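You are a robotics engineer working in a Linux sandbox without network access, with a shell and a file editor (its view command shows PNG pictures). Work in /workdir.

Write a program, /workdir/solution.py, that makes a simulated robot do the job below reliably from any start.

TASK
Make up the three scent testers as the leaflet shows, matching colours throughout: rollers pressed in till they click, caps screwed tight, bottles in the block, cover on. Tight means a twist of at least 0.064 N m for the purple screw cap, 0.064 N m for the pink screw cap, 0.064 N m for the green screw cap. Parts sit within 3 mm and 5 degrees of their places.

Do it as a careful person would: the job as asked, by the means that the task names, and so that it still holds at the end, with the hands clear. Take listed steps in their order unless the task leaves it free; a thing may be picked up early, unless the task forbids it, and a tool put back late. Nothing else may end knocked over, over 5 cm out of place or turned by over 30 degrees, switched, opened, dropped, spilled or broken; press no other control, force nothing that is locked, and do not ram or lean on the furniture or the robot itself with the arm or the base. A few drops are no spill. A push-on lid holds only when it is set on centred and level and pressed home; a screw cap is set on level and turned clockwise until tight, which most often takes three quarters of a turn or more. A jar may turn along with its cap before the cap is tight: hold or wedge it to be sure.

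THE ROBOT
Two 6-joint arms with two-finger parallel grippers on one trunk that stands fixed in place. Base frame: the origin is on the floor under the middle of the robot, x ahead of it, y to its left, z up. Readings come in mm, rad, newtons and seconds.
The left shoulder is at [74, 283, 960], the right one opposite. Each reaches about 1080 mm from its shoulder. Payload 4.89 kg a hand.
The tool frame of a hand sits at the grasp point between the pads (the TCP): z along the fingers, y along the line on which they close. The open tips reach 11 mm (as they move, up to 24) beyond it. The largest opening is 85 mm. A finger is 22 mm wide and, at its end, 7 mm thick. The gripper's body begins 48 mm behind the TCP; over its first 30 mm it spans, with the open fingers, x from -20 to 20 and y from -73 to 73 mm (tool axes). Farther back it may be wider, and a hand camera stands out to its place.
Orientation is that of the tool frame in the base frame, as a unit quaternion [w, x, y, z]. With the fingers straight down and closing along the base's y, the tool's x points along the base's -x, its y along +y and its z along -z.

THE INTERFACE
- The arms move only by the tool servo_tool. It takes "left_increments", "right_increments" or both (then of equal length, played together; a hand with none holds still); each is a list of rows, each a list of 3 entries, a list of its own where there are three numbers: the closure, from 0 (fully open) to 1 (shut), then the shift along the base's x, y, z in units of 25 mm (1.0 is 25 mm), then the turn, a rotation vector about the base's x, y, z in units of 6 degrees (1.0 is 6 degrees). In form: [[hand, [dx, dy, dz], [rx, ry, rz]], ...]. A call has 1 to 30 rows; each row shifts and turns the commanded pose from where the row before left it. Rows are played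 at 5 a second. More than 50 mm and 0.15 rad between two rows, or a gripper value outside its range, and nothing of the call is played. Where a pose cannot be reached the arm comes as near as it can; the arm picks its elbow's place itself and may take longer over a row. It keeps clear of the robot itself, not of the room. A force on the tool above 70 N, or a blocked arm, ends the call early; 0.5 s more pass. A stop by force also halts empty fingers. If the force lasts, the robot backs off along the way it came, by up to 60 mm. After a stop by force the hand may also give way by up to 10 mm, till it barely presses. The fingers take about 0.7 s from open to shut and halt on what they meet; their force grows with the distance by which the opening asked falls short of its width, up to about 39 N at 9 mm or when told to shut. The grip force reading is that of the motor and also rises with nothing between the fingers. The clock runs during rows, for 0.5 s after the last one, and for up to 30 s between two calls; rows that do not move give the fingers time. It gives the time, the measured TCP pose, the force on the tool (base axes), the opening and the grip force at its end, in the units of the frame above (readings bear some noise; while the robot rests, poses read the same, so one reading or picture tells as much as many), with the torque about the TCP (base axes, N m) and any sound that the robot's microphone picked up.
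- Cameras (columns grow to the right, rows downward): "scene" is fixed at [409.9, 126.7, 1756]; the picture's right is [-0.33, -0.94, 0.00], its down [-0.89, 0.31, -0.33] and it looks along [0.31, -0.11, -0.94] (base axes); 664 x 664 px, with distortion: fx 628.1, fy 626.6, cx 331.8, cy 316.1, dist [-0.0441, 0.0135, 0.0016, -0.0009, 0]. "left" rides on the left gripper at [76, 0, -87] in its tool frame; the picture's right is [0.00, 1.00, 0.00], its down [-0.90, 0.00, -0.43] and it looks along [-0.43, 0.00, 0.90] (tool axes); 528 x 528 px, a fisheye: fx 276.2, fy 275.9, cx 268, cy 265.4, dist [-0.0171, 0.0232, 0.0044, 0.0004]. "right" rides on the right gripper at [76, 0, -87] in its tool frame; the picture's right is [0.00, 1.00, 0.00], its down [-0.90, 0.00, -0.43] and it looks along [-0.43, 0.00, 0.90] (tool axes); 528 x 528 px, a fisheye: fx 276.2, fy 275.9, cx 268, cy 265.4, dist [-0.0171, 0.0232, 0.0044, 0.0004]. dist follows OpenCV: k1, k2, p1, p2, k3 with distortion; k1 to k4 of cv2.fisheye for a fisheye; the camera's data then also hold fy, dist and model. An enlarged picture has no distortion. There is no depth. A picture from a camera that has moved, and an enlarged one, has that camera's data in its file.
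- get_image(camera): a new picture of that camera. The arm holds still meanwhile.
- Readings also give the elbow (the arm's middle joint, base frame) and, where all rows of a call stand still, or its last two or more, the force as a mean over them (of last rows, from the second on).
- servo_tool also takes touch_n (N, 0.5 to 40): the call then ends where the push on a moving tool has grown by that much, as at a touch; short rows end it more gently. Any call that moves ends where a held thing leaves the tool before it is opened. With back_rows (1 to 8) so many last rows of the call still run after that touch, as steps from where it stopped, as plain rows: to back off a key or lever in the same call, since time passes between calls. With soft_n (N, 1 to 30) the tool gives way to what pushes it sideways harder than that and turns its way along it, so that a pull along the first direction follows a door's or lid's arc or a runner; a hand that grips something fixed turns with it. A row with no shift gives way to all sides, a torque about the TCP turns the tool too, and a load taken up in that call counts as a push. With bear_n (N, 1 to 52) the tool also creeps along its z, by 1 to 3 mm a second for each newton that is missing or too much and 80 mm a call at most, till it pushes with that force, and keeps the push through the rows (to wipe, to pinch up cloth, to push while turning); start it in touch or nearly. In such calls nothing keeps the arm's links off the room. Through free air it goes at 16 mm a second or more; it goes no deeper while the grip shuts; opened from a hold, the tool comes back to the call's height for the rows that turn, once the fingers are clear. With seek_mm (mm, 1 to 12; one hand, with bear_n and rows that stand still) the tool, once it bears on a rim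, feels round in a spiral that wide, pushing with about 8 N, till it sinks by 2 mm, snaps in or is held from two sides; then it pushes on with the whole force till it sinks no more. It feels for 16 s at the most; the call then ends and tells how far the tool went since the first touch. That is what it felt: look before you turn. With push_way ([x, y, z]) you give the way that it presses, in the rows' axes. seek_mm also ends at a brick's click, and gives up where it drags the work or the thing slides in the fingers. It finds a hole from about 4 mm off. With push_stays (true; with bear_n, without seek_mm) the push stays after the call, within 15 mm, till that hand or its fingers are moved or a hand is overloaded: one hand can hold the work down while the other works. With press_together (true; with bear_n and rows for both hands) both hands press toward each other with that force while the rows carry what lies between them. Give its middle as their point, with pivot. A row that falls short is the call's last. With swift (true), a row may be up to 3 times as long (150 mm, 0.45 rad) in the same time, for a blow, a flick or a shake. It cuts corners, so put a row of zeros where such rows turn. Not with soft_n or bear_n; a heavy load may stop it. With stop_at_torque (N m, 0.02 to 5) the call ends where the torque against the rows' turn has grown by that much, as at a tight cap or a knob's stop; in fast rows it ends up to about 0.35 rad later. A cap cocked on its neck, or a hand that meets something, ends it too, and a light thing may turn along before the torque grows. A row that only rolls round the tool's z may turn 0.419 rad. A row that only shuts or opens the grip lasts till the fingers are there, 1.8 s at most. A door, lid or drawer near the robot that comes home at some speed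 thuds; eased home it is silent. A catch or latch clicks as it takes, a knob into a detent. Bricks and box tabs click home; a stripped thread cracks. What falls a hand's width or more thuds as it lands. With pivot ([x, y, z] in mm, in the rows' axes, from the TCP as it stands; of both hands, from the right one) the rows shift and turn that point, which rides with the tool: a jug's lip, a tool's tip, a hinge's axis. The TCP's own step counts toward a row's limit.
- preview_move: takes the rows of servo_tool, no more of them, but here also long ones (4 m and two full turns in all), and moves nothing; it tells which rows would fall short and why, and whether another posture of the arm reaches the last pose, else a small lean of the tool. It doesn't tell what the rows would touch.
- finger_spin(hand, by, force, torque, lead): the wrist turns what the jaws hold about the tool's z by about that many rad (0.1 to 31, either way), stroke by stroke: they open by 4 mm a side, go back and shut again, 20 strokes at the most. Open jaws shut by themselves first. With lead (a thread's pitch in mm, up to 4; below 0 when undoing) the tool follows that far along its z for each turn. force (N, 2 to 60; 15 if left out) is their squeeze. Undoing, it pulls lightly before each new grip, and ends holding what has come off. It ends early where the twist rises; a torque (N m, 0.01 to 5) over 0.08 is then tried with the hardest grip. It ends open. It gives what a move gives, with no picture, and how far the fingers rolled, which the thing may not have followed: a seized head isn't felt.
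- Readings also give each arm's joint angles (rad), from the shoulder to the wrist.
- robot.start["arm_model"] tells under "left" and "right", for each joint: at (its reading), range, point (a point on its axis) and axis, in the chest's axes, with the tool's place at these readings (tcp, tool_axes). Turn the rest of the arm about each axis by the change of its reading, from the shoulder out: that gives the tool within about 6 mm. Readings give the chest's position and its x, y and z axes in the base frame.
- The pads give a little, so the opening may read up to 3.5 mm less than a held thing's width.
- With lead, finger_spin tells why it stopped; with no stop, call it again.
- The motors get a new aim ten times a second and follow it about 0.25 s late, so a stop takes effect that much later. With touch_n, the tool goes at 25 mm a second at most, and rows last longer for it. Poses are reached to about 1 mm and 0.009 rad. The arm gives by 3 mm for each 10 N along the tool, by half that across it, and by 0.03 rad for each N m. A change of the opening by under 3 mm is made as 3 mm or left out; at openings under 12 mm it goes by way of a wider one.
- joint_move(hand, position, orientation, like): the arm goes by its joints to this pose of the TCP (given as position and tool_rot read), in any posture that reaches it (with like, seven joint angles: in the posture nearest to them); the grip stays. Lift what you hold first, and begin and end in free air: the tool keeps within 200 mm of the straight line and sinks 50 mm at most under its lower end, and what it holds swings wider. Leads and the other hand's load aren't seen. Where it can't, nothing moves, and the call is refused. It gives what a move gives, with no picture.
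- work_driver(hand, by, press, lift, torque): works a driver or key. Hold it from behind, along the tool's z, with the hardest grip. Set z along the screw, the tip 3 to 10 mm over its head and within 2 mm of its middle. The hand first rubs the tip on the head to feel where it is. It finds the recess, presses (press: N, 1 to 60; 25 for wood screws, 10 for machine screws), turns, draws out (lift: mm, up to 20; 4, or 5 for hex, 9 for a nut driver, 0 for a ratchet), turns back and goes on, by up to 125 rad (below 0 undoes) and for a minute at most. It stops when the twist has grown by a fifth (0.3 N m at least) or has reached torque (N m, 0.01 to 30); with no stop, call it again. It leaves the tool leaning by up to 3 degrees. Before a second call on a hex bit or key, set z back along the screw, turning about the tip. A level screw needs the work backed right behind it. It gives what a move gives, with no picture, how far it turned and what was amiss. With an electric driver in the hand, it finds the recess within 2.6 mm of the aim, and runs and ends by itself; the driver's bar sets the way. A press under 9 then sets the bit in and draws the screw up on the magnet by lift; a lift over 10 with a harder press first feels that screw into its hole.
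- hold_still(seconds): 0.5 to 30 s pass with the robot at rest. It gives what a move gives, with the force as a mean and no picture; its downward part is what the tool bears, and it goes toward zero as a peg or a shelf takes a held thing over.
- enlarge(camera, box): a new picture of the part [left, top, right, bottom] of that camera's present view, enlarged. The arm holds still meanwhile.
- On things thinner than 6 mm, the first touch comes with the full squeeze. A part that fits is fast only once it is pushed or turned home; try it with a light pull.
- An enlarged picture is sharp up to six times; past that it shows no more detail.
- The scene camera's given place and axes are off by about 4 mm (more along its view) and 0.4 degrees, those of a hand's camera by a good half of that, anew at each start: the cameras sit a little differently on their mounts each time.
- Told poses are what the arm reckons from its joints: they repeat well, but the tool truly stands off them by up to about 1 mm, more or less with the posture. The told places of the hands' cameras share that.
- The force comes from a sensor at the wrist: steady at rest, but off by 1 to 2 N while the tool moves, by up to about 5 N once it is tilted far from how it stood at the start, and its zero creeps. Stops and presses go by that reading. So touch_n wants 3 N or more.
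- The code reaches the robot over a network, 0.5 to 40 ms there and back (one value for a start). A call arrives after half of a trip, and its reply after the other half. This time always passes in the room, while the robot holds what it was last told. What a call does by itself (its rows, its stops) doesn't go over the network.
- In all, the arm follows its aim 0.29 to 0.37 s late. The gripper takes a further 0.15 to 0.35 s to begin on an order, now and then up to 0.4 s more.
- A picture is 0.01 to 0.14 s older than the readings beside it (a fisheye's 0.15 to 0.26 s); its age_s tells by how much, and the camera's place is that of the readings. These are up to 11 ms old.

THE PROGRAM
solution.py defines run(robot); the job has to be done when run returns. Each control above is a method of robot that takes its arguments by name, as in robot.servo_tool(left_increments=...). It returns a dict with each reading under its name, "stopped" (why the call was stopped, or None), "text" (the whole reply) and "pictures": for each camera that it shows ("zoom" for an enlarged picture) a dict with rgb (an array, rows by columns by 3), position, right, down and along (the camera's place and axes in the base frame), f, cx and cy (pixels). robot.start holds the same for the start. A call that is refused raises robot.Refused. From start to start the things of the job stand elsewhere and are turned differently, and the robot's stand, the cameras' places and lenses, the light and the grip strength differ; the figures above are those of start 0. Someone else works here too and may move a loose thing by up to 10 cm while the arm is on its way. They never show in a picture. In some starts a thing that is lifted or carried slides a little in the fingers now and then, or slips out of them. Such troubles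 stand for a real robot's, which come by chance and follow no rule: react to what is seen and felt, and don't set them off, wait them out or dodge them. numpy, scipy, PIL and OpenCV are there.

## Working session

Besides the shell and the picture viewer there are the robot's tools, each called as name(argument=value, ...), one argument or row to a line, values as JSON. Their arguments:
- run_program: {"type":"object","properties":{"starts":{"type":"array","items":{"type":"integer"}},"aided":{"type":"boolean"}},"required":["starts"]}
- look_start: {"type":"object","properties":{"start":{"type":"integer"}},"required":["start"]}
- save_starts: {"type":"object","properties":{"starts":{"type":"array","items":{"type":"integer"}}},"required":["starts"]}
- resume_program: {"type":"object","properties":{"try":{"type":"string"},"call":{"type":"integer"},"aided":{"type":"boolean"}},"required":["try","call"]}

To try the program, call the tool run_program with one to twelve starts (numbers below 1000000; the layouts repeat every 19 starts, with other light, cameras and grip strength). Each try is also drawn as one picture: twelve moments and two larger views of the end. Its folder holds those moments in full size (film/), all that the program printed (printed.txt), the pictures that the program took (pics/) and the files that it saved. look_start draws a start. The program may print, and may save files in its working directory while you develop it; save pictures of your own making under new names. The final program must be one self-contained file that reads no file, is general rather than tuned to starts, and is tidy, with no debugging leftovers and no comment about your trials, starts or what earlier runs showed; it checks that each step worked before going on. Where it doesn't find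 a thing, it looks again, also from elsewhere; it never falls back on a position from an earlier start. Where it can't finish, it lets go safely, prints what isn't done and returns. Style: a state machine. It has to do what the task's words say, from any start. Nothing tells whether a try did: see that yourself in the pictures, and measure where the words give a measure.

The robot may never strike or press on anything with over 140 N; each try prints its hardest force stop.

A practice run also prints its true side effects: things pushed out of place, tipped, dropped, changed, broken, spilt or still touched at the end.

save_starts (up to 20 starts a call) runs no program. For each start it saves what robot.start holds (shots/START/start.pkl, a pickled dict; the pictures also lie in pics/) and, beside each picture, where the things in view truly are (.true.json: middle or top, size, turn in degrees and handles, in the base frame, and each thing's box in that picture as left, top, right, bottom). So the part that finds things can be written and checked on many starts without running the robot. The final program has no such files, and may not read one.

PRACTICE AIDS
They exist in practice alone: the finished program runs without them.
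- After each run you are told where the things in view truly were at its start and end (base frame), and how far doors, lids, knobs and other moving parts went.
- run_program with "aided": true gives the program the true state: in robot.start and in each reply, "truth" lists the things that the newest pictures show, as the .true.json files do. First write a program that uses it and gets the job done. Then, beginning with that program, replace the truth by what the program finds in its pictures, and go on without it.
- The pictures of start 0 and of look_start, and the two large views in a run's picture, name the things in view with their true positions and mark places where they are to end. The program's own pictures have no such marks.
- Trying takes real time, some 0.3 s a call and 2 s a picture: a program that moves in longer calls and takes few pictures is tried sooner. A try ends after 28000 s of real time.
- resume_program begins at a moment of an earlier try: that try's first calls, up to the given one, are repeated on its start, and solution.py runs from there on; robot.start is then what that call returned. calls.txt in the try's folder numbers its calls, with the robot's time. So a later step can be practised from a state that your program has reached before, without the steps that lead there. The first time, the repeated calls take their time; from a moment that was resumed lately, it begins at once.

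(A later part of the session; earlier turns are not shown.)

```bash
cd /workdir && cat src/d_arm.py src/e_planning.py
```

```text
# ---------------------------------------------------------------------------------------------- moving

STILL = (np.zeros(3), np.zeros(3))
STRIDE, STRIDE_ANGLE = 42.0, 0.14   # the most that one row shifts and turns


class Arm:
    """One arm with its hand and camera."""

    def __init__(self, robot, name):
        self.robot, self.name, self.side = robot, name, SIDES[name]
        self.home = Pose([480, 450 * self.side, 1050], tool(np.pi))
        self.mount, self.riders = CAMERA, []
        self.closure, self.steady, self.sounds = 0.0, True, []
        self.note(robot.start)

    @property
    def load(self):
        return self.riders[0] if self.riders else None

    def note(self, reply):
        axes = Rotation.from_quat(np.roll(reply[f"{self.name}_tool_rot"], -1)).as_matrix()
        self.pose = Pose(reply[f"{self.name}_position"], axes)
        self.width = reply[f"{self.name}_grip_width"]
        self.force = np.array(reply[f"{self.name}_force"])
        self.twist = reply[f"{self.name}_ft_torque"][2]
        if reply.get("heard"):
            self.sounds.append(str(reply["heard"]))

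    def balls(self):
        hand = self.pose.at(np.vstack([box(*np.linspace(*limits, 3).T) for limits in hand_boxes(int(self.width))]))
        return np.vstack([link_balls(posture(self.side, self.pose).joints), np.insert(hand, 3, 6, axis=1)])

    def held(self):
        """The balls of what the hand holds, in tool axes."""
        balls = np.vstack([np.zeros((0, 4)), *(part.balls() for load in self.riders for part in load.group())])
        return np.column_stack([self.pose.local(balls[:, :3]), balls[:, 3]])

    def play(self, steps, **options):
        """Run steps (shift, turn); gives why they were stopped, or None. A load that got away is trouble."""
        rows = [[self.closure, (shift / 25).tolist(), (angle / (6 * DEG)).tolist()] for shift, angle in steps]
        self.steady = len(steps) > 1 and steps[-1] is steps[-2] is STILL
        for first in range(0, len(rows), 30):
            reply = self.robot.servo_tool(**{f"{self.name}_increments": rows[first:first + 30]}, **options)
            self.note(reply)
            load = self.load
            if load and self.width < load.grip.width / 2:
                load.put(None)
                raise Trouble(f"the {load} slipped out of the fingers")
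            if reply["stopped"]:
                self.steady = False
                return reply["stopped"]
        return None

    def steps(self, poses, stride=STRIDE):
        steps = []
        for before, after in zip([self.pose, *poses], poses):
            shift, angle = after.p - before.p, turn_between(before.R, after.R)
            count = int(max(np.linalg.norm(shift) / stride, np.linalg.norm(angle) / STRIDE_ANGLE)) + 1
            steps += [(shift / count, angle / count)] * count
        return steps

    def follow(self, poses):
        """Pass through poses in free air and come to rest."""
        stopped = self.play(self.steps(poses) + [STILL, STILL])
        if stopped:
            raise Trouble(f"the {self.name} arm was {stopped}")
        self.check_arrival(poses[-1])

    def check_arrival(self, goal):
        if np.linalg.norm(goal.p - self.pose.p) + 100 * np.linalg.norm(turn_between(self.pose.R, goal.R)) > 12:
            raise Trouble(f"the {self.name} arm fell short")

    def feel(self, goal, stride=3.0, touch=4.0):
        """Go straight to a pose unless something is touched; tells whether it was."""
        touched = bool(self.play(self.steps([goal], stride), touch_n=touch))
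        if not touched:
            self.check_arrival(goal)
        return touched

    def approach(self, goal):
        """Like feel, but slowing down and making up for its errors toward the end."""
        way = unit(goal.p - self.pose.p)
        for short, stride in ((10.4, 5.5), (5.2, 3.2), (0, 3.2)):
            if (goal.p - self.pose.p) @ way > short + 2 and self.feel(goal.moved(-short * way), stride):
                return True
        return False

    def bear(self, force, **options):
        """Push straight down."""
        return self.play([STILL] * 6, bear_n=force, **options)

    def open_to(self, width):
        self.closure = 1 - width / OPEN
        self.play([STILL])

    def picture(self, window):
        if not self.steady:
            self.play([STILL, STILL])
        return self.robot.enlarge(camera=self.name, box=[int(edge) for edge in window])["pictures"]["zoom"]

    def view(self, window):
        """An enlarged picture of a window of the camera's view, in which the hand itself is disregarded."""
        picture = self.picture(window)
        axes = Rotation.from_matrix(np.column_stack([picture[key] for key in ("right", "down", "along")])).as_matrix()
        hand = Pose(self.pose.p, axes @ CAMERA.R.T)
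        view = View(picture, hand @ self.mount)
        for corners in hand_corners(round(self.width))[:9]:
            view.hide(hand.at(corners))
        return view

    def look(self, point, radius):
        """A view of what lies within a radius of a point."""
        x, y, z = (self.pose @ self.mount).local(point)
        half = np.clip(FISHEYE_F * np.arctan(radius / np.linalg.norm([x, y, z])), 44, 170)
        centre = FISHEYE_CENTRE + FISHEYE_F * np.arctan2(np.hypot(x, y), z) * unit([x, y])
        centre = np.clip(centre, half, FISHEYE_SIZE - half)
        return self.view([*(centre - half), *(centre + half)])


# ---------------------------------------------------------------------------------------------- planning

HOVER = 45.0   # how far before a grip the hand stops to look
LIFT = 32.0    # how far it rises straight up from a grip or a release
STROKE_STEP, TWIST = 7.5 * DEG, 90 * DEG   # a screwing stroke's step, and the length of a tightening stroke

Seat = namedtuple("Seat", "base offset depth")   # where a part goes, and how far it sinks to get there
Plan = namedtuple("Plan", "score arm thing lean spin seat")


def seat_pose(seat):
    return seat.base.pose @ seat.offset if seat.base else seat.offset


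def spun(pose, spin):
    return pose @ Pose(R=turn(spin * UP))


def spins(kind, pose, lean):
    """The turns about a part's own axis that leave it as it is and that suit a grip with this lean."""
    if kind in ("block", "cover", "rack"):
        return [0, np.pi]
    if abs(pose.R[2, 2]) < 0.5:
        return [np.pi * (lean < 0)]
    return np.arange(0, 360, 8) * DEG


@lru_cache(maxsize=None)
def grip_pose(kind, grip, lean):
    """The tool's pose in a part's frame. At a strong lean the fingers end just short of the bench under a lying part."""
    axes, reach = tool(0, lean * DEG), tip_reach(grip.width)
    tips, past = box((-11, 11), (0,), (reach,)), 11.0
    for _ in range(3):
        pose = Pose((past - reach) * axes[:, 2], axes)
        pose = pose.moved(UP * (grip.low - pose.at(tips)[:, 2].min()))
        if abs(lean) > 40:
            lying = spun(lying_pose(kind, (0, 0), 0), np.pi * (lean < 0)) @ pose
            past = min(past + (lying.at(tips)[:, 2].min() - BENCH - 0.7) / -lying.R[2, 2], 11)
    return pose


class Clearance:
    """The room that an arm has among the bench, the things on it but some, and further balls."""

    def __init__(self, world, arm, apart=(), *further):
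        self.side, self.edge = arm.side, world.edge
        apart = [*apart, *(arm.load.group() if arm.load else ())]
        self.balls = np.vstack([world.backdrop, *further,
                                *(thing.balls() for thing in world.things if thing.pose and thing not in apart)])

    def over_bench(self, points):
        return np.hypot(np.maximum(self.edge - points[:, 0], 0), np.maximum(points[:, 2] - BENCH, 0))

    def between(self, balls):
        return (cdist(balls[:, :3], self.balls[:, :3]) - balls[:, 3:] - self.balls[:, 3]).min()

    def gap(self, pose, width, load=None):
        """The least distance of arm, hand and load (balls in tool axes) from anything; -inf if out of reach."""
        arm = posture(self.side, pose)
        if arm.slack < -2.5 or abs(arm.roll) > ROLL_LIMIT or not SLANT_LIMITS[0] < arm.slant < SLANT_LIMITS[1]:
            return -np.inf
        rounds = link_balls(arm.joints)
        if load is not None:
            rounds = np.vstack([rounds, np.column_stack([pose.at(load[:, :3]), load[:, 3]])])
        boxes, corners = hand_boxes(int(width)), hand_corners(int(width))
        near = self.balls[np.linalg.norm(self.balls[:, :3] - pose.backed(55).p, axis=1) < 160]
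        local = pose.local(near[:, :3])[:, None]
        outside = np.maximum(np.maximum(boxes[:, 0] - local, local - boxes[:, 1]), 0)
        return min(self.between(rounds), (self.over_bench(rounds) - rounds[:, 3]).min(),
                   (np.linalg.norm(outside, axis=2) - near[:, 3:]).min(initial=99),
                   self.over_bench(pose.at(corners[4:].reshape(-1, 3))).min() - 4)

    def score(self, poses, width):
        """How good a series of tool poses is: by the room round them, the reach to spare and the wrist's ease."""
        least = 10.0
        for pose in poses:
            least = min(least, self.gap(pose, width))
            if least < 1:
                return -np.inf
        arms = [posture(self.side, pose) for pose in poses]
        slack, roll = min(arm.slack for arm in arms), max(abs(arm.roll) for arm in arms)
        return -np.inf if slack < 0 or roll > ROLL_LIMIT - 0.05 else least + min(slack, 30) / 10 - 0.3 * roll ** 2


class World:
    """What is known of the bench and the things on it."""

    def __init__(self):
        self.edge, self.leaflet, self.backdrop = 400.0, None, np.array([[2000, 0, 0, 0]])
        self.block, self.cover, self.rack = Thing("block"), Thing("cover"), Thing("rack")
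        self.bottles, self.rollers, self.caps = ({colour: Thing(kind, colour) for colour in COLOURS}
                                                 for kind in ("bottle", "roller", "cap"))
        self.things = [self.block, self.cover, self.rack,
                       *self.bottles.values(), *self.rollers.values(), *self.caps.values()]

    def set_limits(self, edge, leaflet):
        """Take the leaflet's face, and a wall before the clutter behind it, as things to keep away from."""
        across, up = np.meshgrid(np.linspace(-0.5, 0.5, 18) * LEAFLET_WIDTH, np.linspace(0, 1, 14))
        face = np.column_stack([4 + 89 * up.ravel(), across.ravel(), 239 * up.ravel(), np.full(up.size, 14)])
        wall = np.insert(box((190,), np.arange(-800, 801, 50), np.arange(20, 221, 50)), 3, 40, axis=1)
        self.edge, self.leaflet, self.backdrop = edge, leaflet, np.vstack([face, wall])
        self.backdrop[:, :3] = leaflet.at(self.backdrop[:, :3])

    def in_bounds(self, points):
        """Whether points lie over the part of the bench that is worked on."""
        local = self.leaflet.local(points)
        return (points[..., 0] > self.edge - 5) & (local[..., 0] < np.where(abs(local[..., 1]) < 230, 0, 110))

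    def seat(self, thing):
        if thing.kind == "bottle":
            return Seat(self.block, Pose([HOLES[COLOURS.index(thing.colour)], 0, HOLE_FLOOR]), SUNK["bottle"])
        if thing.kind == "cover":
            return Seat(self.block, Pose(UP * COVER_SEAT), 70.0)
        return Seat(self.bottles[thing.colour], Pose(UP * CAP_REST), 7.0 if thing.kind == "roller" else 22.5)

    @contextmanager
    def assembled(self, apart=None, only=None):
        """In thought, seat all bottles, rollers and caps but one; or only one."""
        with in_thought(self.things):
            for thing in self.things:
                if thing.colour and thing.base is None and thing is not apart and only in (None, thing):
                    thing.put(seat_pose(self.seat(thing)), self.seat(thing).base)
            yield

    def is_free(self, thing, pose, margin):
        """Whether a loose thing would have room at a pose."""
        others = np.vstack([self.backdrop, *(other.balls() for other in self.things
                                             if other.pose and other not in thing.group())])
        balls = np.column_stack([pose.at(thing.shape.bulk[:, :3]), thing.shape.bulk[:, 3]])
        return (balls[:, 0].min() > self.edge + 20 and self.in_bounds(balls[:, :3]).all()
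                and (cdist(balls[:, :3], others[:, :3]) - balls[:, 3:] - others[:, 3]).min() > margin)

    def best_pick(self, arm, thing, lean):
        """Score and spin of the best way for an arm to take a thing at a lean."""
        room = Clearance(self, arm, [thing] if thing is self.block else thing.group())
        grip = grip_pose(thing.kind, thing.grip, lean)

        def score(spin):
            pose = spun(thing.pose, spin) @ grip
            ease = room.score([pose, pose.backed(HOVER), pose.backed(HOVER / 3), pose.moved(LIFT * UP)], thing.grip.opening)
            sight = np.linspace(pose.backed(HOVER).at(CAMERA.p), thing.middle, 14)[:-2]
            return ease - 5 * (ease > -np.inf and room.between(np.insert(sight, 3, 12, axis=1)) < 0)

        return max((score(spin), spin) for spin in spins(thing.kind, thing.pose, lean))

    def best_placing(self, arm, thing, lean, seat):
        """Score and spin of the best way for an arm to put a thing, held at a lean, on a seat."""
        target = [] if seat.base in (None, self.block) else seat.base.group()
        room, grip = Clearance(self, arm, thing.group() + target), grip_pose(thing.kind, thing.grip, lean)

        def score(spin):
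            pose = spun(seat_pose(seat), spin) @ grip
            return room.score([pose, pose.moved(UP * max(seat.depth + 12, LIFT))], thing.grip.width + 8)

        return max((score(spin), spin) for spin in spins(thing.kind, seat_pose(seat), lean))

    def picks(self, arms, thing, makeshift=False):
        """The ways to take a thing as it is now, as plans without a seat."""
        if thing.lying:
            leans = thing.grip.lying + thing.grip.makeshift * makeshift
        else:
            leans = thing.grip.standing if thing.pose.R[2, 2] > 0 else HEADSTAND_LEANS * makeshift
        ways = [(arm, lean, *self.best_pick(arm, thing, lean), rank)
                for arm in arms for rank, lean in enumerate(leans)]
        return [Plan(score - 1.5 * rank, arm, thing, lean, spin, None)
                for arm, lean, score, spin, rank in ways if score > -np.inf]

    def plans(self, picks, seat, placing):
        """Those picks that can be completed on a seat; placing(arm, lean) gives the score of that."""
        plans = [pick._replace(score=pick.score + placing(pick.arm, pick.lean), seat=seat) for pick in picks]
        return [plan for plan in plans if plan.score > -np.inf]

    def placer(self, thing, seat):
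        return lru_cache(maxsize=None)(lambda arm, lean: self.best_placing(arm, thing, lean, seat)[0])

    def direct_plans(self, arms, thing):
        seat = self.seat(thing)
        return self.plans(self.picks(arms, thing), seat, self.placer(thing, seat))

    def rests(self, thing, near):
        """Free poses in which a thing could wait on the bench, those near a place first."""
        spots = box(np.arange(self.edge + 50, self.leaflet.p[0] - 40, 35), np.arange(-385, 386, 35), (0,))
        for spot in sorted(spots, key=lambda spot: np.linalg.norm((spot - near)[:2])):
            if thing.colour is None:
                poses = [upright(spot, yaw) for yaw in np.arange(0, 180, 45) * DEG]
            else:
                poses = resting_poses(thing.kind, spot)[0]
            if self.is_free(thing, upright(spot), 28):
                yield from (pose for pose in poses if self.is_free(thing, pose, 18))

    def relay_plans(self, arms, thing):
        """Plans that set a thing down where it can then be taken straight to its seat."""
        picks, seat = self.picks(arms, thing, makeshift=True), self.seat(thing)
        with self.assembled(thing, only=seat.base):
            placing, found = self.placer(thing, seat), []
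            placings = [placing(arm, lean) for arm in arms for lean in thing.grip.lying + thing.grip.standing]
        if not picks or max(placings) == -np.inf:
            return []
        for pose in itertools.islice(self.rests(thing, [self.edge + 110, self.block.pose.p[1] / 2, 0]), 240):
            rest = Seat(None, pose, 0)
            first = self.plans(picks, rest, self.placer(thing, rest))
            with self.assembled(thing):
                thing.put(pose)
                second = first and self.plans(self.picks(arms, thing), seat, placing)
            if second:
                found += [plan._replace(score=plan.score + max(then.score for then in second)) for plan in first]
            if len({id(plan.seat) for plan in found}) > 8:
                break
        return found

    def stroke(self, arm, bottle, cap_height):
        """The longest clockwise series of tool poses in which an arm can turn a bottle's cap from above."""
        room, grip = Clearance(self, arm, bottle.group()), GRIPS["tester"]
        place = bottle.pose.at(grip_pose("bottle", grip, 0).p + UP * (cap_height - CAP_HOME))
        poses = [Pose(place, tool(azimuth)) for azimuth in np.arange(0, 2 * np.pi - 0.01, STROKE_STEP)]
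        poses.sort(key=lambda pose: posture(arm.side, pose).roll)
        best, first = [], None
        for index, pose in enumerate(poses):
            if room.gap(pose, grip.width) < 1:
                first = None
            elif room.score([pose, pose.backed(HOVER)], grip.opening) > -np.inf:
                first = index if first is None else first
                best = max(best, poses[first:index + 1], key=len)
        return best

    def station(self, arm, helper, bottle):
        """Where an arm can twist a tester's cap while the helper holds the body: the helper's pose and the twist's ends."""
        rooms = [Clearance(self, each, bottle.group()) for each in (arm, helper)]
        top, side = grip_pose("bottle", GRIPS["tester"], 0), grip_pose("bottle", GRIPS["body"], GRIPS["body"].standing[0])
        spots = box(np.arange(self.edge + 70, self.leaflet.p[0] - 60, 40), np.arange(-200, 201, 40), (785, 815, 850, 885))
        for spot in sorted(spots, key=lambda spot: np.linalg.norm((spot - bottle.pose.p)[:2]) + 3 * spot[2]):
            if rooms[0].between(bottle.shape.bulk + [*spot, 0]) < 18:
                continue
            for azimuth in np.arange(90, 151, 15) * DEG * -helper.side:
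                foot = upright(spot, azimuth, spot[2])
                hold, ends = foot @ side, [spun(foot, spin) @ top for spin in (TWIST / 2, -TWIST / 2)]
                if (rooms[1].score([hold, hold.backed(35), hold.backed(70)], GRIPS["body"].opening) > 10
                        and rooms[0].score([*ends, foot @ top], GRIPS["tester"].opening) > 10):
                    return hold, ends
        return None

    def pressing(self, arms, thing):
        """The arm and the tool axes that suit best to press on the top of a seated part with shut fingers."""
        place = thing.pose.at(UP * (thing.shape.size[2] + tip_reach(0)))
        rooms = {arm: Clearance(self, arm, [thing]) for arm in arms}
        options = [(arm, Pose(place, tool(azimuth))) for arm in arms for azimuth in np.arange(0, 360, 20) * DEG]
        arm, pose = max(options, key=lambda way: rooms[way[0]].score([way[1].moved(12 * UP)], 0))
        return arm, pose.R

    def vantage(self, arm, goal):
        """A tool pose over a goal at the block and turned as it is, from which the camera sees the block well."""
        room, held = Clearance(self, arm), arm.held()
        lowest = goal.at(np.vstack([held[:, :3] - held[:, 3:] * goal.R[2], [0, 0, tip_reach(arm.width)]]))[:, 2].min()
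        rise = max(part.corners()[:, 2].max() for part in self.block.group()) + 14 - lowest
        marks = self.block.pose.at(box((-64, -42, -21, 0, 21, 42, 64), (STRIP_Y, 0, -STRIP_Y), (BLOCK_TOP + 5,)))
        frame = upright(goal.p, bearing(goal.R[:, 1]), goal.p[2] + max(rise, 0))
        shifts = box(*[np.arange(-120, 121, 30)] * 2, (0, 30, 70))
        options = [(Pose(frame.at(shift), goal.R), np.linalg.norm(shift) / 400) for shift in shifts]
        options.sort(key=lambda option: option[1] - in_sight(option[0], arm.width, held, marks).mean())
        return next((pose for pose, _ in options if room.gap(pose, arm.width, held) > 12), Pose(frame.p, goal.R))

    def rehearse(self, arms, least=-np.inf):
        """The loose parts in the order in which they go in best, and the score of the hardest of these steps."""
        def ease(thing):
            leans = thing.grip.standing if thing.kind in ("bottle", "cover") else thing.grip.lying
            return max(self.best_placing(arm, thing, lean, self.seat(thing))[0] - rank
                       for arm in arms for rank, lean in enumerate(leans))

        stages = [[thing for thing in parts if thing.base is None]
                  for parts in (self.bottles.values(), self.rollers.values(), self.caps.values(), [self.cover])]
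        places = {thing: thing.pose for stage in stages for thing in stage}
        order, worst = [], np.inf
        with self.assembled():
            if not all(any(len(self.stroke(arm, bottle, CAP_REST)) * STROKE_STEP > np.pi for arm in arms)
                       for bottle in self.bottles.values()):
                worst = -np.inf
            for stage in reversed(stages):
                while stage and worst >= least:
                    scores = [ease(thing) for thing in stage]
                    order.insert(0, stage.pop(np.argmax(scores)))
                    order[0].put(places[order[0]])
                    worst = min(worst, max(scores))
        return order, worst

    def boxed_in(self, arms, thing):
        """Whether a loose part will be out of the hands' reach once the testers stand in the block."""
        with self.assembled(thing):
            return not self.picks(arms, thing, makeshift=True)

    def shift_plans(self, arms, thing, works):
        """Plans that move a thing as little as it takes for works() to hold."""
        picks = self.picks(arms, thing, makeshift=True)
        distances = {"rack": (18, 30), "block": (20, 32, 43, 75)}.get(thing.kind, (45, 75, 110, 25))
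        yaws = (0, 12, -12, 23, -23) if thing is self.block else (0,)
        for far, yaw, way in itertools.product(distances, yaws, (180, 135, 225, 90, 270, 45, 315, 0)) if picks else ():
            rest = Seat(None, Pose(thing.pose.p + far * heading(way * DEG), turn(yaw * DEG * UP) @ thing.pose.R), 0)
            plans = self.is_free(thing, rest.offset, 10) and self.plans(picks, rest, self.placer(thing, rest))
            with in_thought([thing]):
                thing.put(rest.offset)
                if plans and works():
                    return plans
        return []

    def room_plans(self, arms, thing):
        """Plans that shift a neighbour which keeps the hands from taking a thing."""
        for other in self.things:
            if other is not thing and other.base is None and other.pose and np.linalg.norm(other.middle - thing.middle) < 190:
                with in_thought([other]):
                    other.put(None)
                    helps = self.picks(arms, thing, makeshift=True)
                plans = helps and self.shift_plans(arms, other, lambda: self.picks(arms, thing, makeshift=True))
                if plans:
                    return plans
        return []

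    def route(self, arm, goal, *further):
        """Tool poses that lead clear of everything from where an arm is to a goal: up, across and down.

        A load is carried as low as may be; an empty hand rather passes over anything that may stand on the bench."""
        room, held = Clearance(self, arm, (), *further), arm.held()
        start, end = coordinates(arm.side, arm.pose), coordinates(arm.side, goal)
        snug = [min(room.gap(pose, arm.width, held) - 1.5, 3) for pose in (arm.pose, goal)]
        low, high = (0, 810, 835, 860), (885, 915, 950, 1000, 1060)
        heights = low + high if arm.load or np.linalg.norm((end - start)[:2]) < 60 else high + low[::-1]
        for back, height in itertools.product((0, 50, 110, 220), heights):
            up, over = start.copy(), end.copy()
            up[2], over[2] = max(start[2], height), max(end[2], height)
            via = (up + over) / 2 - [back, 0, 0, 0, 0, 0]
            if abs(start[5] - end[5]) > 0.6:
                flatter, steeper = sorted((start, end), key=lambda numbers: abs(numbers[5]))
                via[3:] = steeper[3], 0, flatter[5]
            poses, corners = [], [start, up, via, over, end]
            for a, b, margin in zip(corners, corners[1:], (snug[0], 12, 12, snug[1])):
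                count = int(np.ceil(max(np.linalg.norm(b[:3] - a[:3]) / 38, np.linalg.norm(b[3:] - a[3:]) / 0.135)))
                leg = [within_reach(arm.side, numbers) for numbers in np.linspace(a, b, 2 * count + 1)[1:]]
                if any(room.gap(pose, arm.width, held) < margin for pose in leg):
                    break
                poses += leg[1::2] + leg[-1:] * (b is not via or back > 0)
            else:
                return poses or [goal]
        raise Trouble(f"the {arm.name} arm finds no way")
```

```bash
cd /workdir && cat src/f_job.py
```

```text
# ---------------------------------------------------------------------------------------------- the job

WIDE = (118, 20, 418, 320)                                      # the window of a hand's camera that looks straight down
FINGER_WINDOWS = (110, 280, 230, 400), (310, 280, 430, 400)
LOOKOUT_HEIGHT = 1020.0
# how far past the bench's edge the camera stands, the azimuth of its side of the hand, and its places along the bench
SEARCH_ROUNDS = ((150, 90, (190, 420)), (110, 180, (130, 390)), (230, 110, (60, 290, 520)), (20, 180, (0, 230, 460)))
THREAD_ANGLE = 620 * DEG    # enough to run a cap down its thread
TIGHT = 0.064               # N m
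PROBES = [far * heading(angle * DEG) for far, angles in ((0, [0]), (1.3, [0, 180, 60, 240, 120, 300]), (2.6, range(30, 360, 60)))
          for angle in angles]   # where to try, round the place where a seat is seen
ENTERED = {"bottle": 12.0, "roller": 3.5, "cap": 10.0, "cover": 11.5}   # a part this near its seat is past the rim
SETBACKS = 20               # how many are put up with


class Job:
    """The state machine. A state does one step, checks it and gives the next state; a failed check raises Trouble."""

    def __init__(self, robot):
        self.world, self.arms = World(), [Arm(robot, name) for name in SIDES]
        self.missing = set(self.world.things)   # to be looked for
        self.fast = set()                       # rollers clicked in, caps run down, bottles tightened, cover pressed
        self.plan, self.origin, self.order = None, None, []
        self.setbacks, self.surprises, self.failed_ways = 0, Counter(), Counter()

    # ------------------------------------------------------------------ what the states share

    @property
    def holder(self):
        return next((arm for arm in self.arms if arm.load), None)

    def other(self, arm):
        return self.arms[arm is self.arms[0]]

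    def travel(self, arm, goal):
        arm.follow(self.world.route(arm, goal, self.other(arm).balls()))

    def park(self, arm):
        if np.linalg.norm(arm.pose.p - arm.home.p) > 30:
            self.travel(arm, arm.home)

    def move(self, arm, goal):
        """Bring an arm to a pose through free air, with the other one out of its way."""
        self.park(self.other(arm))
        self.travel(arm, goal)

    def look(self, arm, place, radius, apart=()):
        """A close view of a place, without the known things that stand before it."""
        view = arm.look(place, radius)
        for thing in set(self.world.things) - {*self.missing, *apart}:
            if thing.pose and np.linalg.norm(thing.middle - view.camera.p) < np.linalg.norm(place - view.camera.p):
                view.hide(thing.corners())
        return view

    def sight_block(self, arm, goal):
        """Go near a goal at the block and see exactly where the block stands."""
        block = self.world.block
        self.move(arm, self.world.vantage(arm, goal))
        if not trace_block(self.look(arm, block.middle + 15 * UP, 85, block.group()), block):
            raise Trouble("the block is not where it was")

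    def sight_loose(self, arm, thing):
        """See exactly where a thing lies on the bench under the hand."""
        before, view = thing.pose, self.look(arm, thing.middle, 0.6 * max(thing.shape.size) + 15, thing.group())
        if thing.kind == "cover":
            pose, share = trace_cover(view, before, np.array([4, 4, 0, 0, 0, 0.06]))
            found = share > 0.7
            thing.put(pose)
        elif thing.kind == "rack":
            found = self.find_box(view, thing, thing.middle, 100)
        else:
            found = identify(view, [thing], thing.middle, thing.lying == (thing.kind == "bottle"), expected=True)
        if not found:
            raise Trouble(f"the {thing} is not where it was")
        if thing.kind == "cap":
            if thing.pose.R[:, 2] @ before.R[:, 2] < 0:
                turn_over(thing)
            orient_cap(view, thing)

    def grasp(self, arm, goal, grip, thing):
        """Go round a thing with the open fingers and shut them on it."""
        if arm.approach(goal) and np.linalg.norm(arm.pose.p - goal.p) > 3:
            raise Trouble(f"the fingers met something on their way to the {thing}")
        arm.open_to(0)
        width = arm.width
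        if abs(width - grip.width) > 1.5 + 0.06 * grip.width:
            if thing.kind == "cap" and width < 0.7 * grip.width:
                thing.put(None)
            arm.open_to(grip.opening)
            raise Trouble(f"the fingers shut to {width:.0f} mm on the {thing}")

    def lower(self, arm, goal, depth):
        """Lower the load till it stands; if it lands on the rim of its seat, lift it and try a little to the side."""
        thing = arm.load
        entered = goal.p[2] + (ENTERED[thing.kind] if depth else 10)
        touched = arm.approach(goal.moved(UP * (depth + 2)))
        for aside in PROBES if depth else PROBES[:1]:
            if touched:
                clear = arm.pose.moved(UP * min(6, depth))
                arm.play(arm.steps([clear], 3) + [((goal.p + aside - clear.p) * [1, 1, 0], np.zeros(3))])
            touched = arm.feel(goal.moved(aside - 6 * UP), 2.6, 6)
            if not touched or arm.pose.p[2] < entered:
                break
        if depth and thing is self.world.cover and arm.pose.p[2] < entered + 5:   # a push fit, which may hold it up early
            arm.play(arm.steps([arm.pose.moved(-20 * UP)], 2.6), touch_n=28)
        if not touched or arm.pose.p[2] >= entered:
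            raise Trouble(f"the {thing} did not come to stand at its place")

    def let_go(self, arm, seat):
        thing = arm.load
        thing.put(seat_pose(seat), seat.base)
        arm.open_to(max(arm.width, thing.grip.width) + 8)
        arm.follow([arm.pose.moved(UP * max(seat.depth + 12, LIFT))])

    # ------------------------------------------------------------------ finding things

    def survey(self):
        """Find the bench's edge and the leaflet from above."""
        views, x = [], 825 - 30 * (self.setbacks % 4)
        for arm in self.arms:
            arm.follow([arm.pose.lifted_to(LOOKOUT_HEIGHT)])
        for arm, y in itertools.product(self.arms, (390, 130)):
            self.move(arm, Pose([x, y * arm.side, LOOKOUT_HEIGHT], tool(np.pi)))
            views.append(arm.view(WIDE))
        limits = find_limits(views)
        if not limits:
            raise Trouble("the bench's edge and the leaflet are not seen")
        self.world.set_limits(*limits)
        return self.calibrate

    def calibrate(self):
        """Learn how each camera sits on its hand, from the open fingers seen against the bench."""
        for arm in reversed(self.arms):
            best = 0.0
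            for y in (400, 300, 500, 200):
                self.move(arm, Pose([self.world.edge + 10, y * arm.side, 950], tool(np.pi)))
                mount, share = camera_mount([arm.picture(window) for window in FINGER_WINDOWS])
                if share > max(best, 0.7):
                    arm.mount, best = mount, share
                if best >= 0.9:
                    break
        return self.choose

    def search(self):
        """Look over the bench from one place after another till nothing is missing."""
        world, self.order = self.world, []
        for number, (depth, azimuth, places) in enumerate(SEARCH_ROUNDS):
            for arm, y in itertools.product(self.arms, places):
                if self.missing:
                    axes = tool(azimuth * DEG * arm.side)
                    place = [world.edge + depth, (y + 15 * (self.setbacks % 3)) * arm.side, LOOKOUT_HEIGHT]
                    self.move(arm, within_reach(arm.side, coordinates(arm.side, Pose(place - CAMERA.p[0] * axes[:, 0], axes))))
                    self.scan(arm, tumbled=number > 0)
            self.missing.discard(world.rack)
            if not self.missing:
                return self.choose
        raise Trouble("not found: " + ", ".join(sorted(map(str, self.missing))))

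    def find_box(self, view, thing, near, half):
        """Put the cover or the rack in place by its outline; tells whether it was seen."""
        def allowed(points):
            local = abs(self.world.block.pose.local(points))
            fitting = cv2.remap(cv2.blur(view.looks[look], (25, 25)), np.float32(view.project(points)), None, cv2.INTER_LINEAR)
            return self.world.in_bounds(points) & ((local[..., 0] > 85) | (local[..., 1] > 45)) & (fitting > 0)

        look, image = ("bench", view.warmth) if thing.kind == "cover" else ("wood", -view.looks["wood"])
        pose, contrast = find_rectangle(view, image, thing.kind, near, half, allowed)
        if contrast > 0.76:
            thing.put(pose)
        return contrast > 0.76

    def check_seat(self, arm, view, thing):
        """See whether a part that got away has fallen onto its seat."""
        seat, company = self.world.seat(thing), self.world.block.group()
        if seat.base in company and view.shows(seat_pose(seat).p):
            close = self.look(arm, seat_pose(seat).p + 30 * UP, 55, company)
            with in_thought([thing, seat.base]):
                thing.put(seat_pose(seat), seat.base)
                seated = close.agreement(thing.group(), company).get(thing.colour, -1) > 0.35
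            if seated:
                thing.put(seat_pose(seat), seat.base)
                self.missing.remove(thing)

    def scan(self, arm, tumbled):
        """Look for the missing things in a wide view, and closely at each likely place."""
        world, block, view = self.world, self.world.block, arm.view(WIDE)
        for guess in block_guesses(view):
            if block in self.missing and world.in_bounds(guess.p):
                close = self.look(arm, guess.p + 30 * UP, 100, block.group())
                block.put(guess)
                settle(close, block, 0.12)
                if trace_block(close, block):
                    self.missing.remove(block)
        if block in self.missing:
            return
        if self.plan and self.plan.thing.colour and self.plan.thing in self.missing:
            self.check_seat(arm, view, self.plan.thing)
        for thing in self.missing & {world.cover, world.rack}:
            if self.find_box(view, thing, view.on_level(view.centre, BENCH), 250):
                self.missing.remove(thing)
        for colour in COLOURS:
            kin = [thing for thing in world.things if thing.colour == colour and thing.base is None]
            for pixel in view.blobs(colour, 8):
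                place = view.on_level(pixel, BENCH + 12)
                for thing in set(world.things) - {world.cover, world.rack, *self.missing}:
                    if thing.pose:
                        view.hide(thing.corners())
                if self.missing.intersection(kin) and world.in_bounds(place) and view.shows(place):
                    close = self.look(arm, place, 45)
                    found = identify(close, kin, place, tumbled)
                    self.missing.discard(found)
                    if found and found.kind == "cap":
                        orient_cap(close, found)

    # ------------------------------------------------------------------ deciding

    def choose(self):
        """Decide what comes next."""
        world = self.world
        if world.leaflet is None:
            return self.survey
        if self.holder:
            if self.missing:
                return self.set_aside
            loose_cap = self.holder.load.grip is GRIPS["tester"] and self.holder.load not in self.fast
            return self.tighten if loose_cap and self.plan.lean == 0 else self.deliver
        if self.missing:
            return self.search
        if not self.order and not world.cover.base:
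            return self.arrange
        for thing in world.things:
            if thing.base and thing not in self.fast:
                if thing.kind != "bottle":
                    return partial(self.screw if thing.kind == "cap" else self.press, thing)
                if thing.grip is GRIPS["tester"]:
                    return self.adopt([plan for plan in world.direct_plans(self.arms, thing)
                                       if world.station(plan.arm, self.other(plan.arm), thing)], thing)
        return self.finish if world.cover.base else self.next_part

    def adopt(self, plans, thing):
        if not plans:
            raise Trouble(f"there is no way to handle the {thing}")
        self.plan = max(plans, key=lambda plan: plan.score - 3 * self.failed_ways[plan[1:4]])
        return self.fetch

    def arrange(self):
        """Settle the order of the parts; first shift the block, if the hands would not get at it where it stands."""
        world = self.world
        order, worst = world.rehearse(self.arms)
        plans = worst < 4 and world.shift_plans(self.arms, world.block, lambda: world.rehearse(self.arms, 5)[1] >= 5)
        if plans:
            return self.adopt(plans, world.block)
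        self.order = order
        return self.choose

    def next_part(self):
        """Plan to bring the next part to its seat, by way of another place or after making room if need be."""
        world, loose = self.world, [thing for thing in self.order if thing.base is None]
        for thing in loose:
            plans = thing.kind in ("roller", "cap") and world.boxed_in(self.arms, thing) and world.relay_plans(self.arms, thing)
            if plans:
                return self.adopt(plans, thing)
        for thing in (thing for thing in loose if thing.kind == loose[0].kind):
            for planner in (world.direct_plans, world.relay_plans, world.room_plans):
                plans = planner(self.arms, thing)
                if plans:
                    return self.adopt(plans, thing)
        return self.adopt([], loose[0])

    # ------------------------------------------------------------------ handling

    def fetch(self):
        """Take up the part of the plan, after a last look at it."""
        _, arm, thing, lean, spin, _ = self.plan
        grip = grip_pose(thing.kind, thing.grip, lean)
        planned = spun(thing.pose, spin) @ grip
        arm.open_to(thing.grip.opening)
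        if thing in self.world.block.group():
            self.sight_block(arm, planned)
            self.move(arm, (spun(thing.pose, spin) @ grip).backed(HOVER))
        else:
            self.move(arm, planned.backed(HOVER))
            self.sight_loose(arm, thing)
        goal = spun(thing.pose, spin) @ grip
        if np.linalg.norm(goal.p - planned.p) > 7 or np.linalg.norm(turn_between(planned.R, goal.R)) > 12 * DEG:
            self.surprises[thing] += 1
            if self.surprises[thing] % 4 == 0:
                raise Trouble(f"the {thing} keeps lying otherwise than thought")
            return self.choose
        arm.follow([goal.backed(HOVER - 4)])
        self.grasp(arm, goal, thing.grip, thing)
        self.origin, rise = thing.pose.p, self.world.seat(thing).depth + 12 if thing.base else LIFT
        thing.put(Pose(arm.pose.at(arm.pose.local(goal.p) * [1, 0, 1]), arm.pose.R) @ grip.inverse(), arm)
        arm.follow([arm.pose.moved(rise * UP)])
        return self.choose

    def deliver(self):
        """Put the load on its seat."""
        world, (_, arm, thing, lean, _, seat) = self.world, self.plan
        score, spin = world.best_placing(arm, thing, lean, seat)
        if score == -np.inf:
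            raise Trouble(f"the place for the {thing} is out of reach")
        if seat.base:
            self.sight_block(arm, spun(seat_pose(seat), spin) @ thing.offset.inverse())
        if seat.base and thing is world.cover:
            pose, share = trace_cover(arm.look(thing.pose.at([0, 0, 78]), 110), thing.pose, np.array([1, 1, 3, 0, 0, 0.01]))
            thing.put(pose if share > 0.6 else thing.pose, arm)
        goal = spun(seat_pose(seat), spin) @ thing.offset.inverse()
        self.move(arm, goal.moved(UP * (seat.depth + 14)))
        try:
            self.lower(arm, goal, seat.depth)
        finally:
            if seat.base and thing is world.cover and not arm.load:   # it has slid down over the testers by itself
                thing.put(seat_pose(seat), seat.base)
        self.let_go(arm, seat)
        return self.choose

    def set_aside(self):
        """Plan to put the load on a free place of the bench, near where it came from."""
        _, arm, thing, lean, _, _ = self.plan
        for pose in self.world.rests(thing, self.origin + 40 * heading(2.4 * self.setbacks)):
            if self.world.best_placing(arm, thing, lean, Seat(None, pose, 0))[0] > 0:
                self.plan = self.plan._replace(seat=Seat(None, pose, 0))
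                return self.deliver
        raise Trouble(f"there is no place for the {thing}")

    def press(self, thing):
        """Press a roller in till it clicks, or the cover home, with the tips of the shut fingers."""
        arm, axes = self.world.pressing(self.arms, thing)
        tips, roller = UP * (thing.shape.size[2] + tip_reach(0)), thing.kind == "roller"
        arm.open_to(0)
        if roller:
            self.sight_block(arm, Pose(thing.pose.at(tips), axes))
        goal = Pose(thing.pose.at(tips), axes)
        self.move(arm, goal.moved(20 * UP))
        arm.sounds.clear()
        if not arm.approach(goal.moved(-6 * UP)):
            thing.put(None)
            raise Trouble(f"the {thing} is not on its seat")
        for force in (30, 50) if roller else (48,):
            if not arm.sounds:
                arm.bear(force)
        home = arm.sounds if roller else arm.pose.p[2] < goal.p[2] + 1.5
        arm.play(arm.steps([arm.pose.moved(LIFT * UP)], 12))
        arm.follow([goal.moved(LIFT * UP)])
        if not home:
            raise Trouble(f"the {thing} did not go home")
        self.fast.add(thing)
        if roller:
            thing.put(thing.base.pose.moved(ROLLER_SEAT * UP), thing.base)
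        return self.choose

    def screw(self, cap):
        """Run a cap down its thread, stroke by stroke, as far as it goes before the bottle turns along."""
        world, bottle, grip = self.world, cap.base, GRIPS["tester"]
        arm = max(self.arms, key=lambda arm: len(world.stroke(arm, bottle, CAP_REST)))
        turned = 0.0
        arm.open_to(grip.opening)
        while turned < THREAD_ANGLE:
            poses = world.stroke(arm, bottle, cap.offset.p[2])
            if len(poses) < 6:
                raise Trouble(f"there is no room to turn the {cap}")
            if not turned:
                self.sight_block(arm, poses[0])
                poses = world.stroke(arm, bottle, cap.offset.p[2])
            self.move(arm, poses[0].backed(30))
            self.grasp(arm, poses[0], grip, cap)
            height, count = arm.pose.p[2], len(poses) - 1
            stopped = arm.play([(np.zeros(3), -UP * STROKE_STEP * count / (count // 2))] * (count // 2) + [STILL], bear_n=4)
            level = np.clip(cap.offset.p[2] + arm.pose.p[2] - height, CAP_HOME, CAP_REST)
            cap.put(bottle.pose.moved(level * UP), bottle)
            turned += count * STROKE_STEP
            arm.open_to(grip.opening)
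            arm.follow([arm.pose.backed(30)])
            if stopped:
                raise Trouble(f"the {cap} could not be turned: {stopped}")
        if cap.offset.p[2] > CAP_REST - 2:
            raise Trouble(f"the {cap} did not take the thread")
        self.fast.add(cap)
        bottle.grip = grip
        return self.choose

    def tighten(self):
        """Twist the cap of the tester in the hand tight, while the other hand holds its bottle."""
        arm, bottle = self.plan.arm, self.plan.thing
        helper, body = self.other(arm), GRIPS["body"]
        station = self.world.station(arm, helper, bottle)
        if not station:
            raise Trouble(f"there is no room to hold the {bottle}")
        hold, (start, end) = station
        self.move(arm, start)
        helper.open_to(body.opening)
        self.travel(helper, hold.backed(70))
        try:
            self.grasp(helper, hold, body, bottle)
            for _ in range(6):
                if self.twist(arm, end):
                    self.fast.add(bottle)
                    return self.choose
                arm.open_to(bottle.grip.opening)
                arm.follow([Pose(arm.pose.p, start.R)])
                arm.open_to(0)
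            raise Trouble(f"the cap of the {bottle} does not get tight")
        finally:
            arm.open_to(0)
            helper.open_to(body.opening)
            helper.follow([hold.backed(70)])

    def twist(self, arm, end):
        """Turn clockwise toward a pose till the cap resists well beyond what counts as tight; tells whether it did."""
        arm.play([STILL] * 3)
        slack, twists = arm.twist, [0.0]
        while turn_between(arm.pose.R, end.R)[2] < -3 * DEG:
            arm.play([(np.zeros(3), -UP * (2.2 if max(twists) > 0.03 else 6) * DEG), STILL, STILL])
            twists.append(arm.twist - slack)
            if twists[-1] > 3 * TIGHT or sum(twist > 1.5 * TIGHT for twist in twists) > 11:
                return True
        return False

    # ------------------------------------------------------------------ ending

    def recover(self):
        """After trouble: draw the hands clear and doubt the places of all that lies loose."""
        world = self.world
        if self.plan:
            self.failed_ways[self.plan[1:4]] += 1
        for arm in self.arms:
            if not arm.load and arm.width > 3 and arm.closure == 1:
                arm.open_to(min(arm.width + 8, OPEN))
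            if arm.pose.p[2] < 900:
                arm.play(arm.steps([arm.pose.moved(UP * (35 + 50 * (arm.load is world.cover)))], 5), touch_n=15)
        if not world.cover.base or self.holder:
            self.missing.update(thing for thing in world.things if thing.base is None)
        return self.choose

    def finish(self):
        for arm in self.arms:
            self.park(arm)

    def give_up(self):
        """Set down what is held and leave the hands clear."""
        if self.holder:
            self.set_aside()()
        return self.finish

    def undone(self):
        return [str(thing) for thing in self.world.things
                if thing.kind not in ("block", "rack") and not (isinstance(thing.base, Thing) and thing in self.fast)]


def run(robot):
    job = Job(robot)
    state = job.survey
    while state:
        try:
            state = state()
        except (Trouble, robot.Refused) as trouble:
            print("Trouble:", trouble)
            job.setbacks += 1
            state = job.recover if job.setbacks < SETBACKS else job.give_up if job.setbacks < SETBACKS + 3 else None
    print("Not done: " + ", ".join(job.undone()) if job.undone() else "The three testers are made up.")
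```

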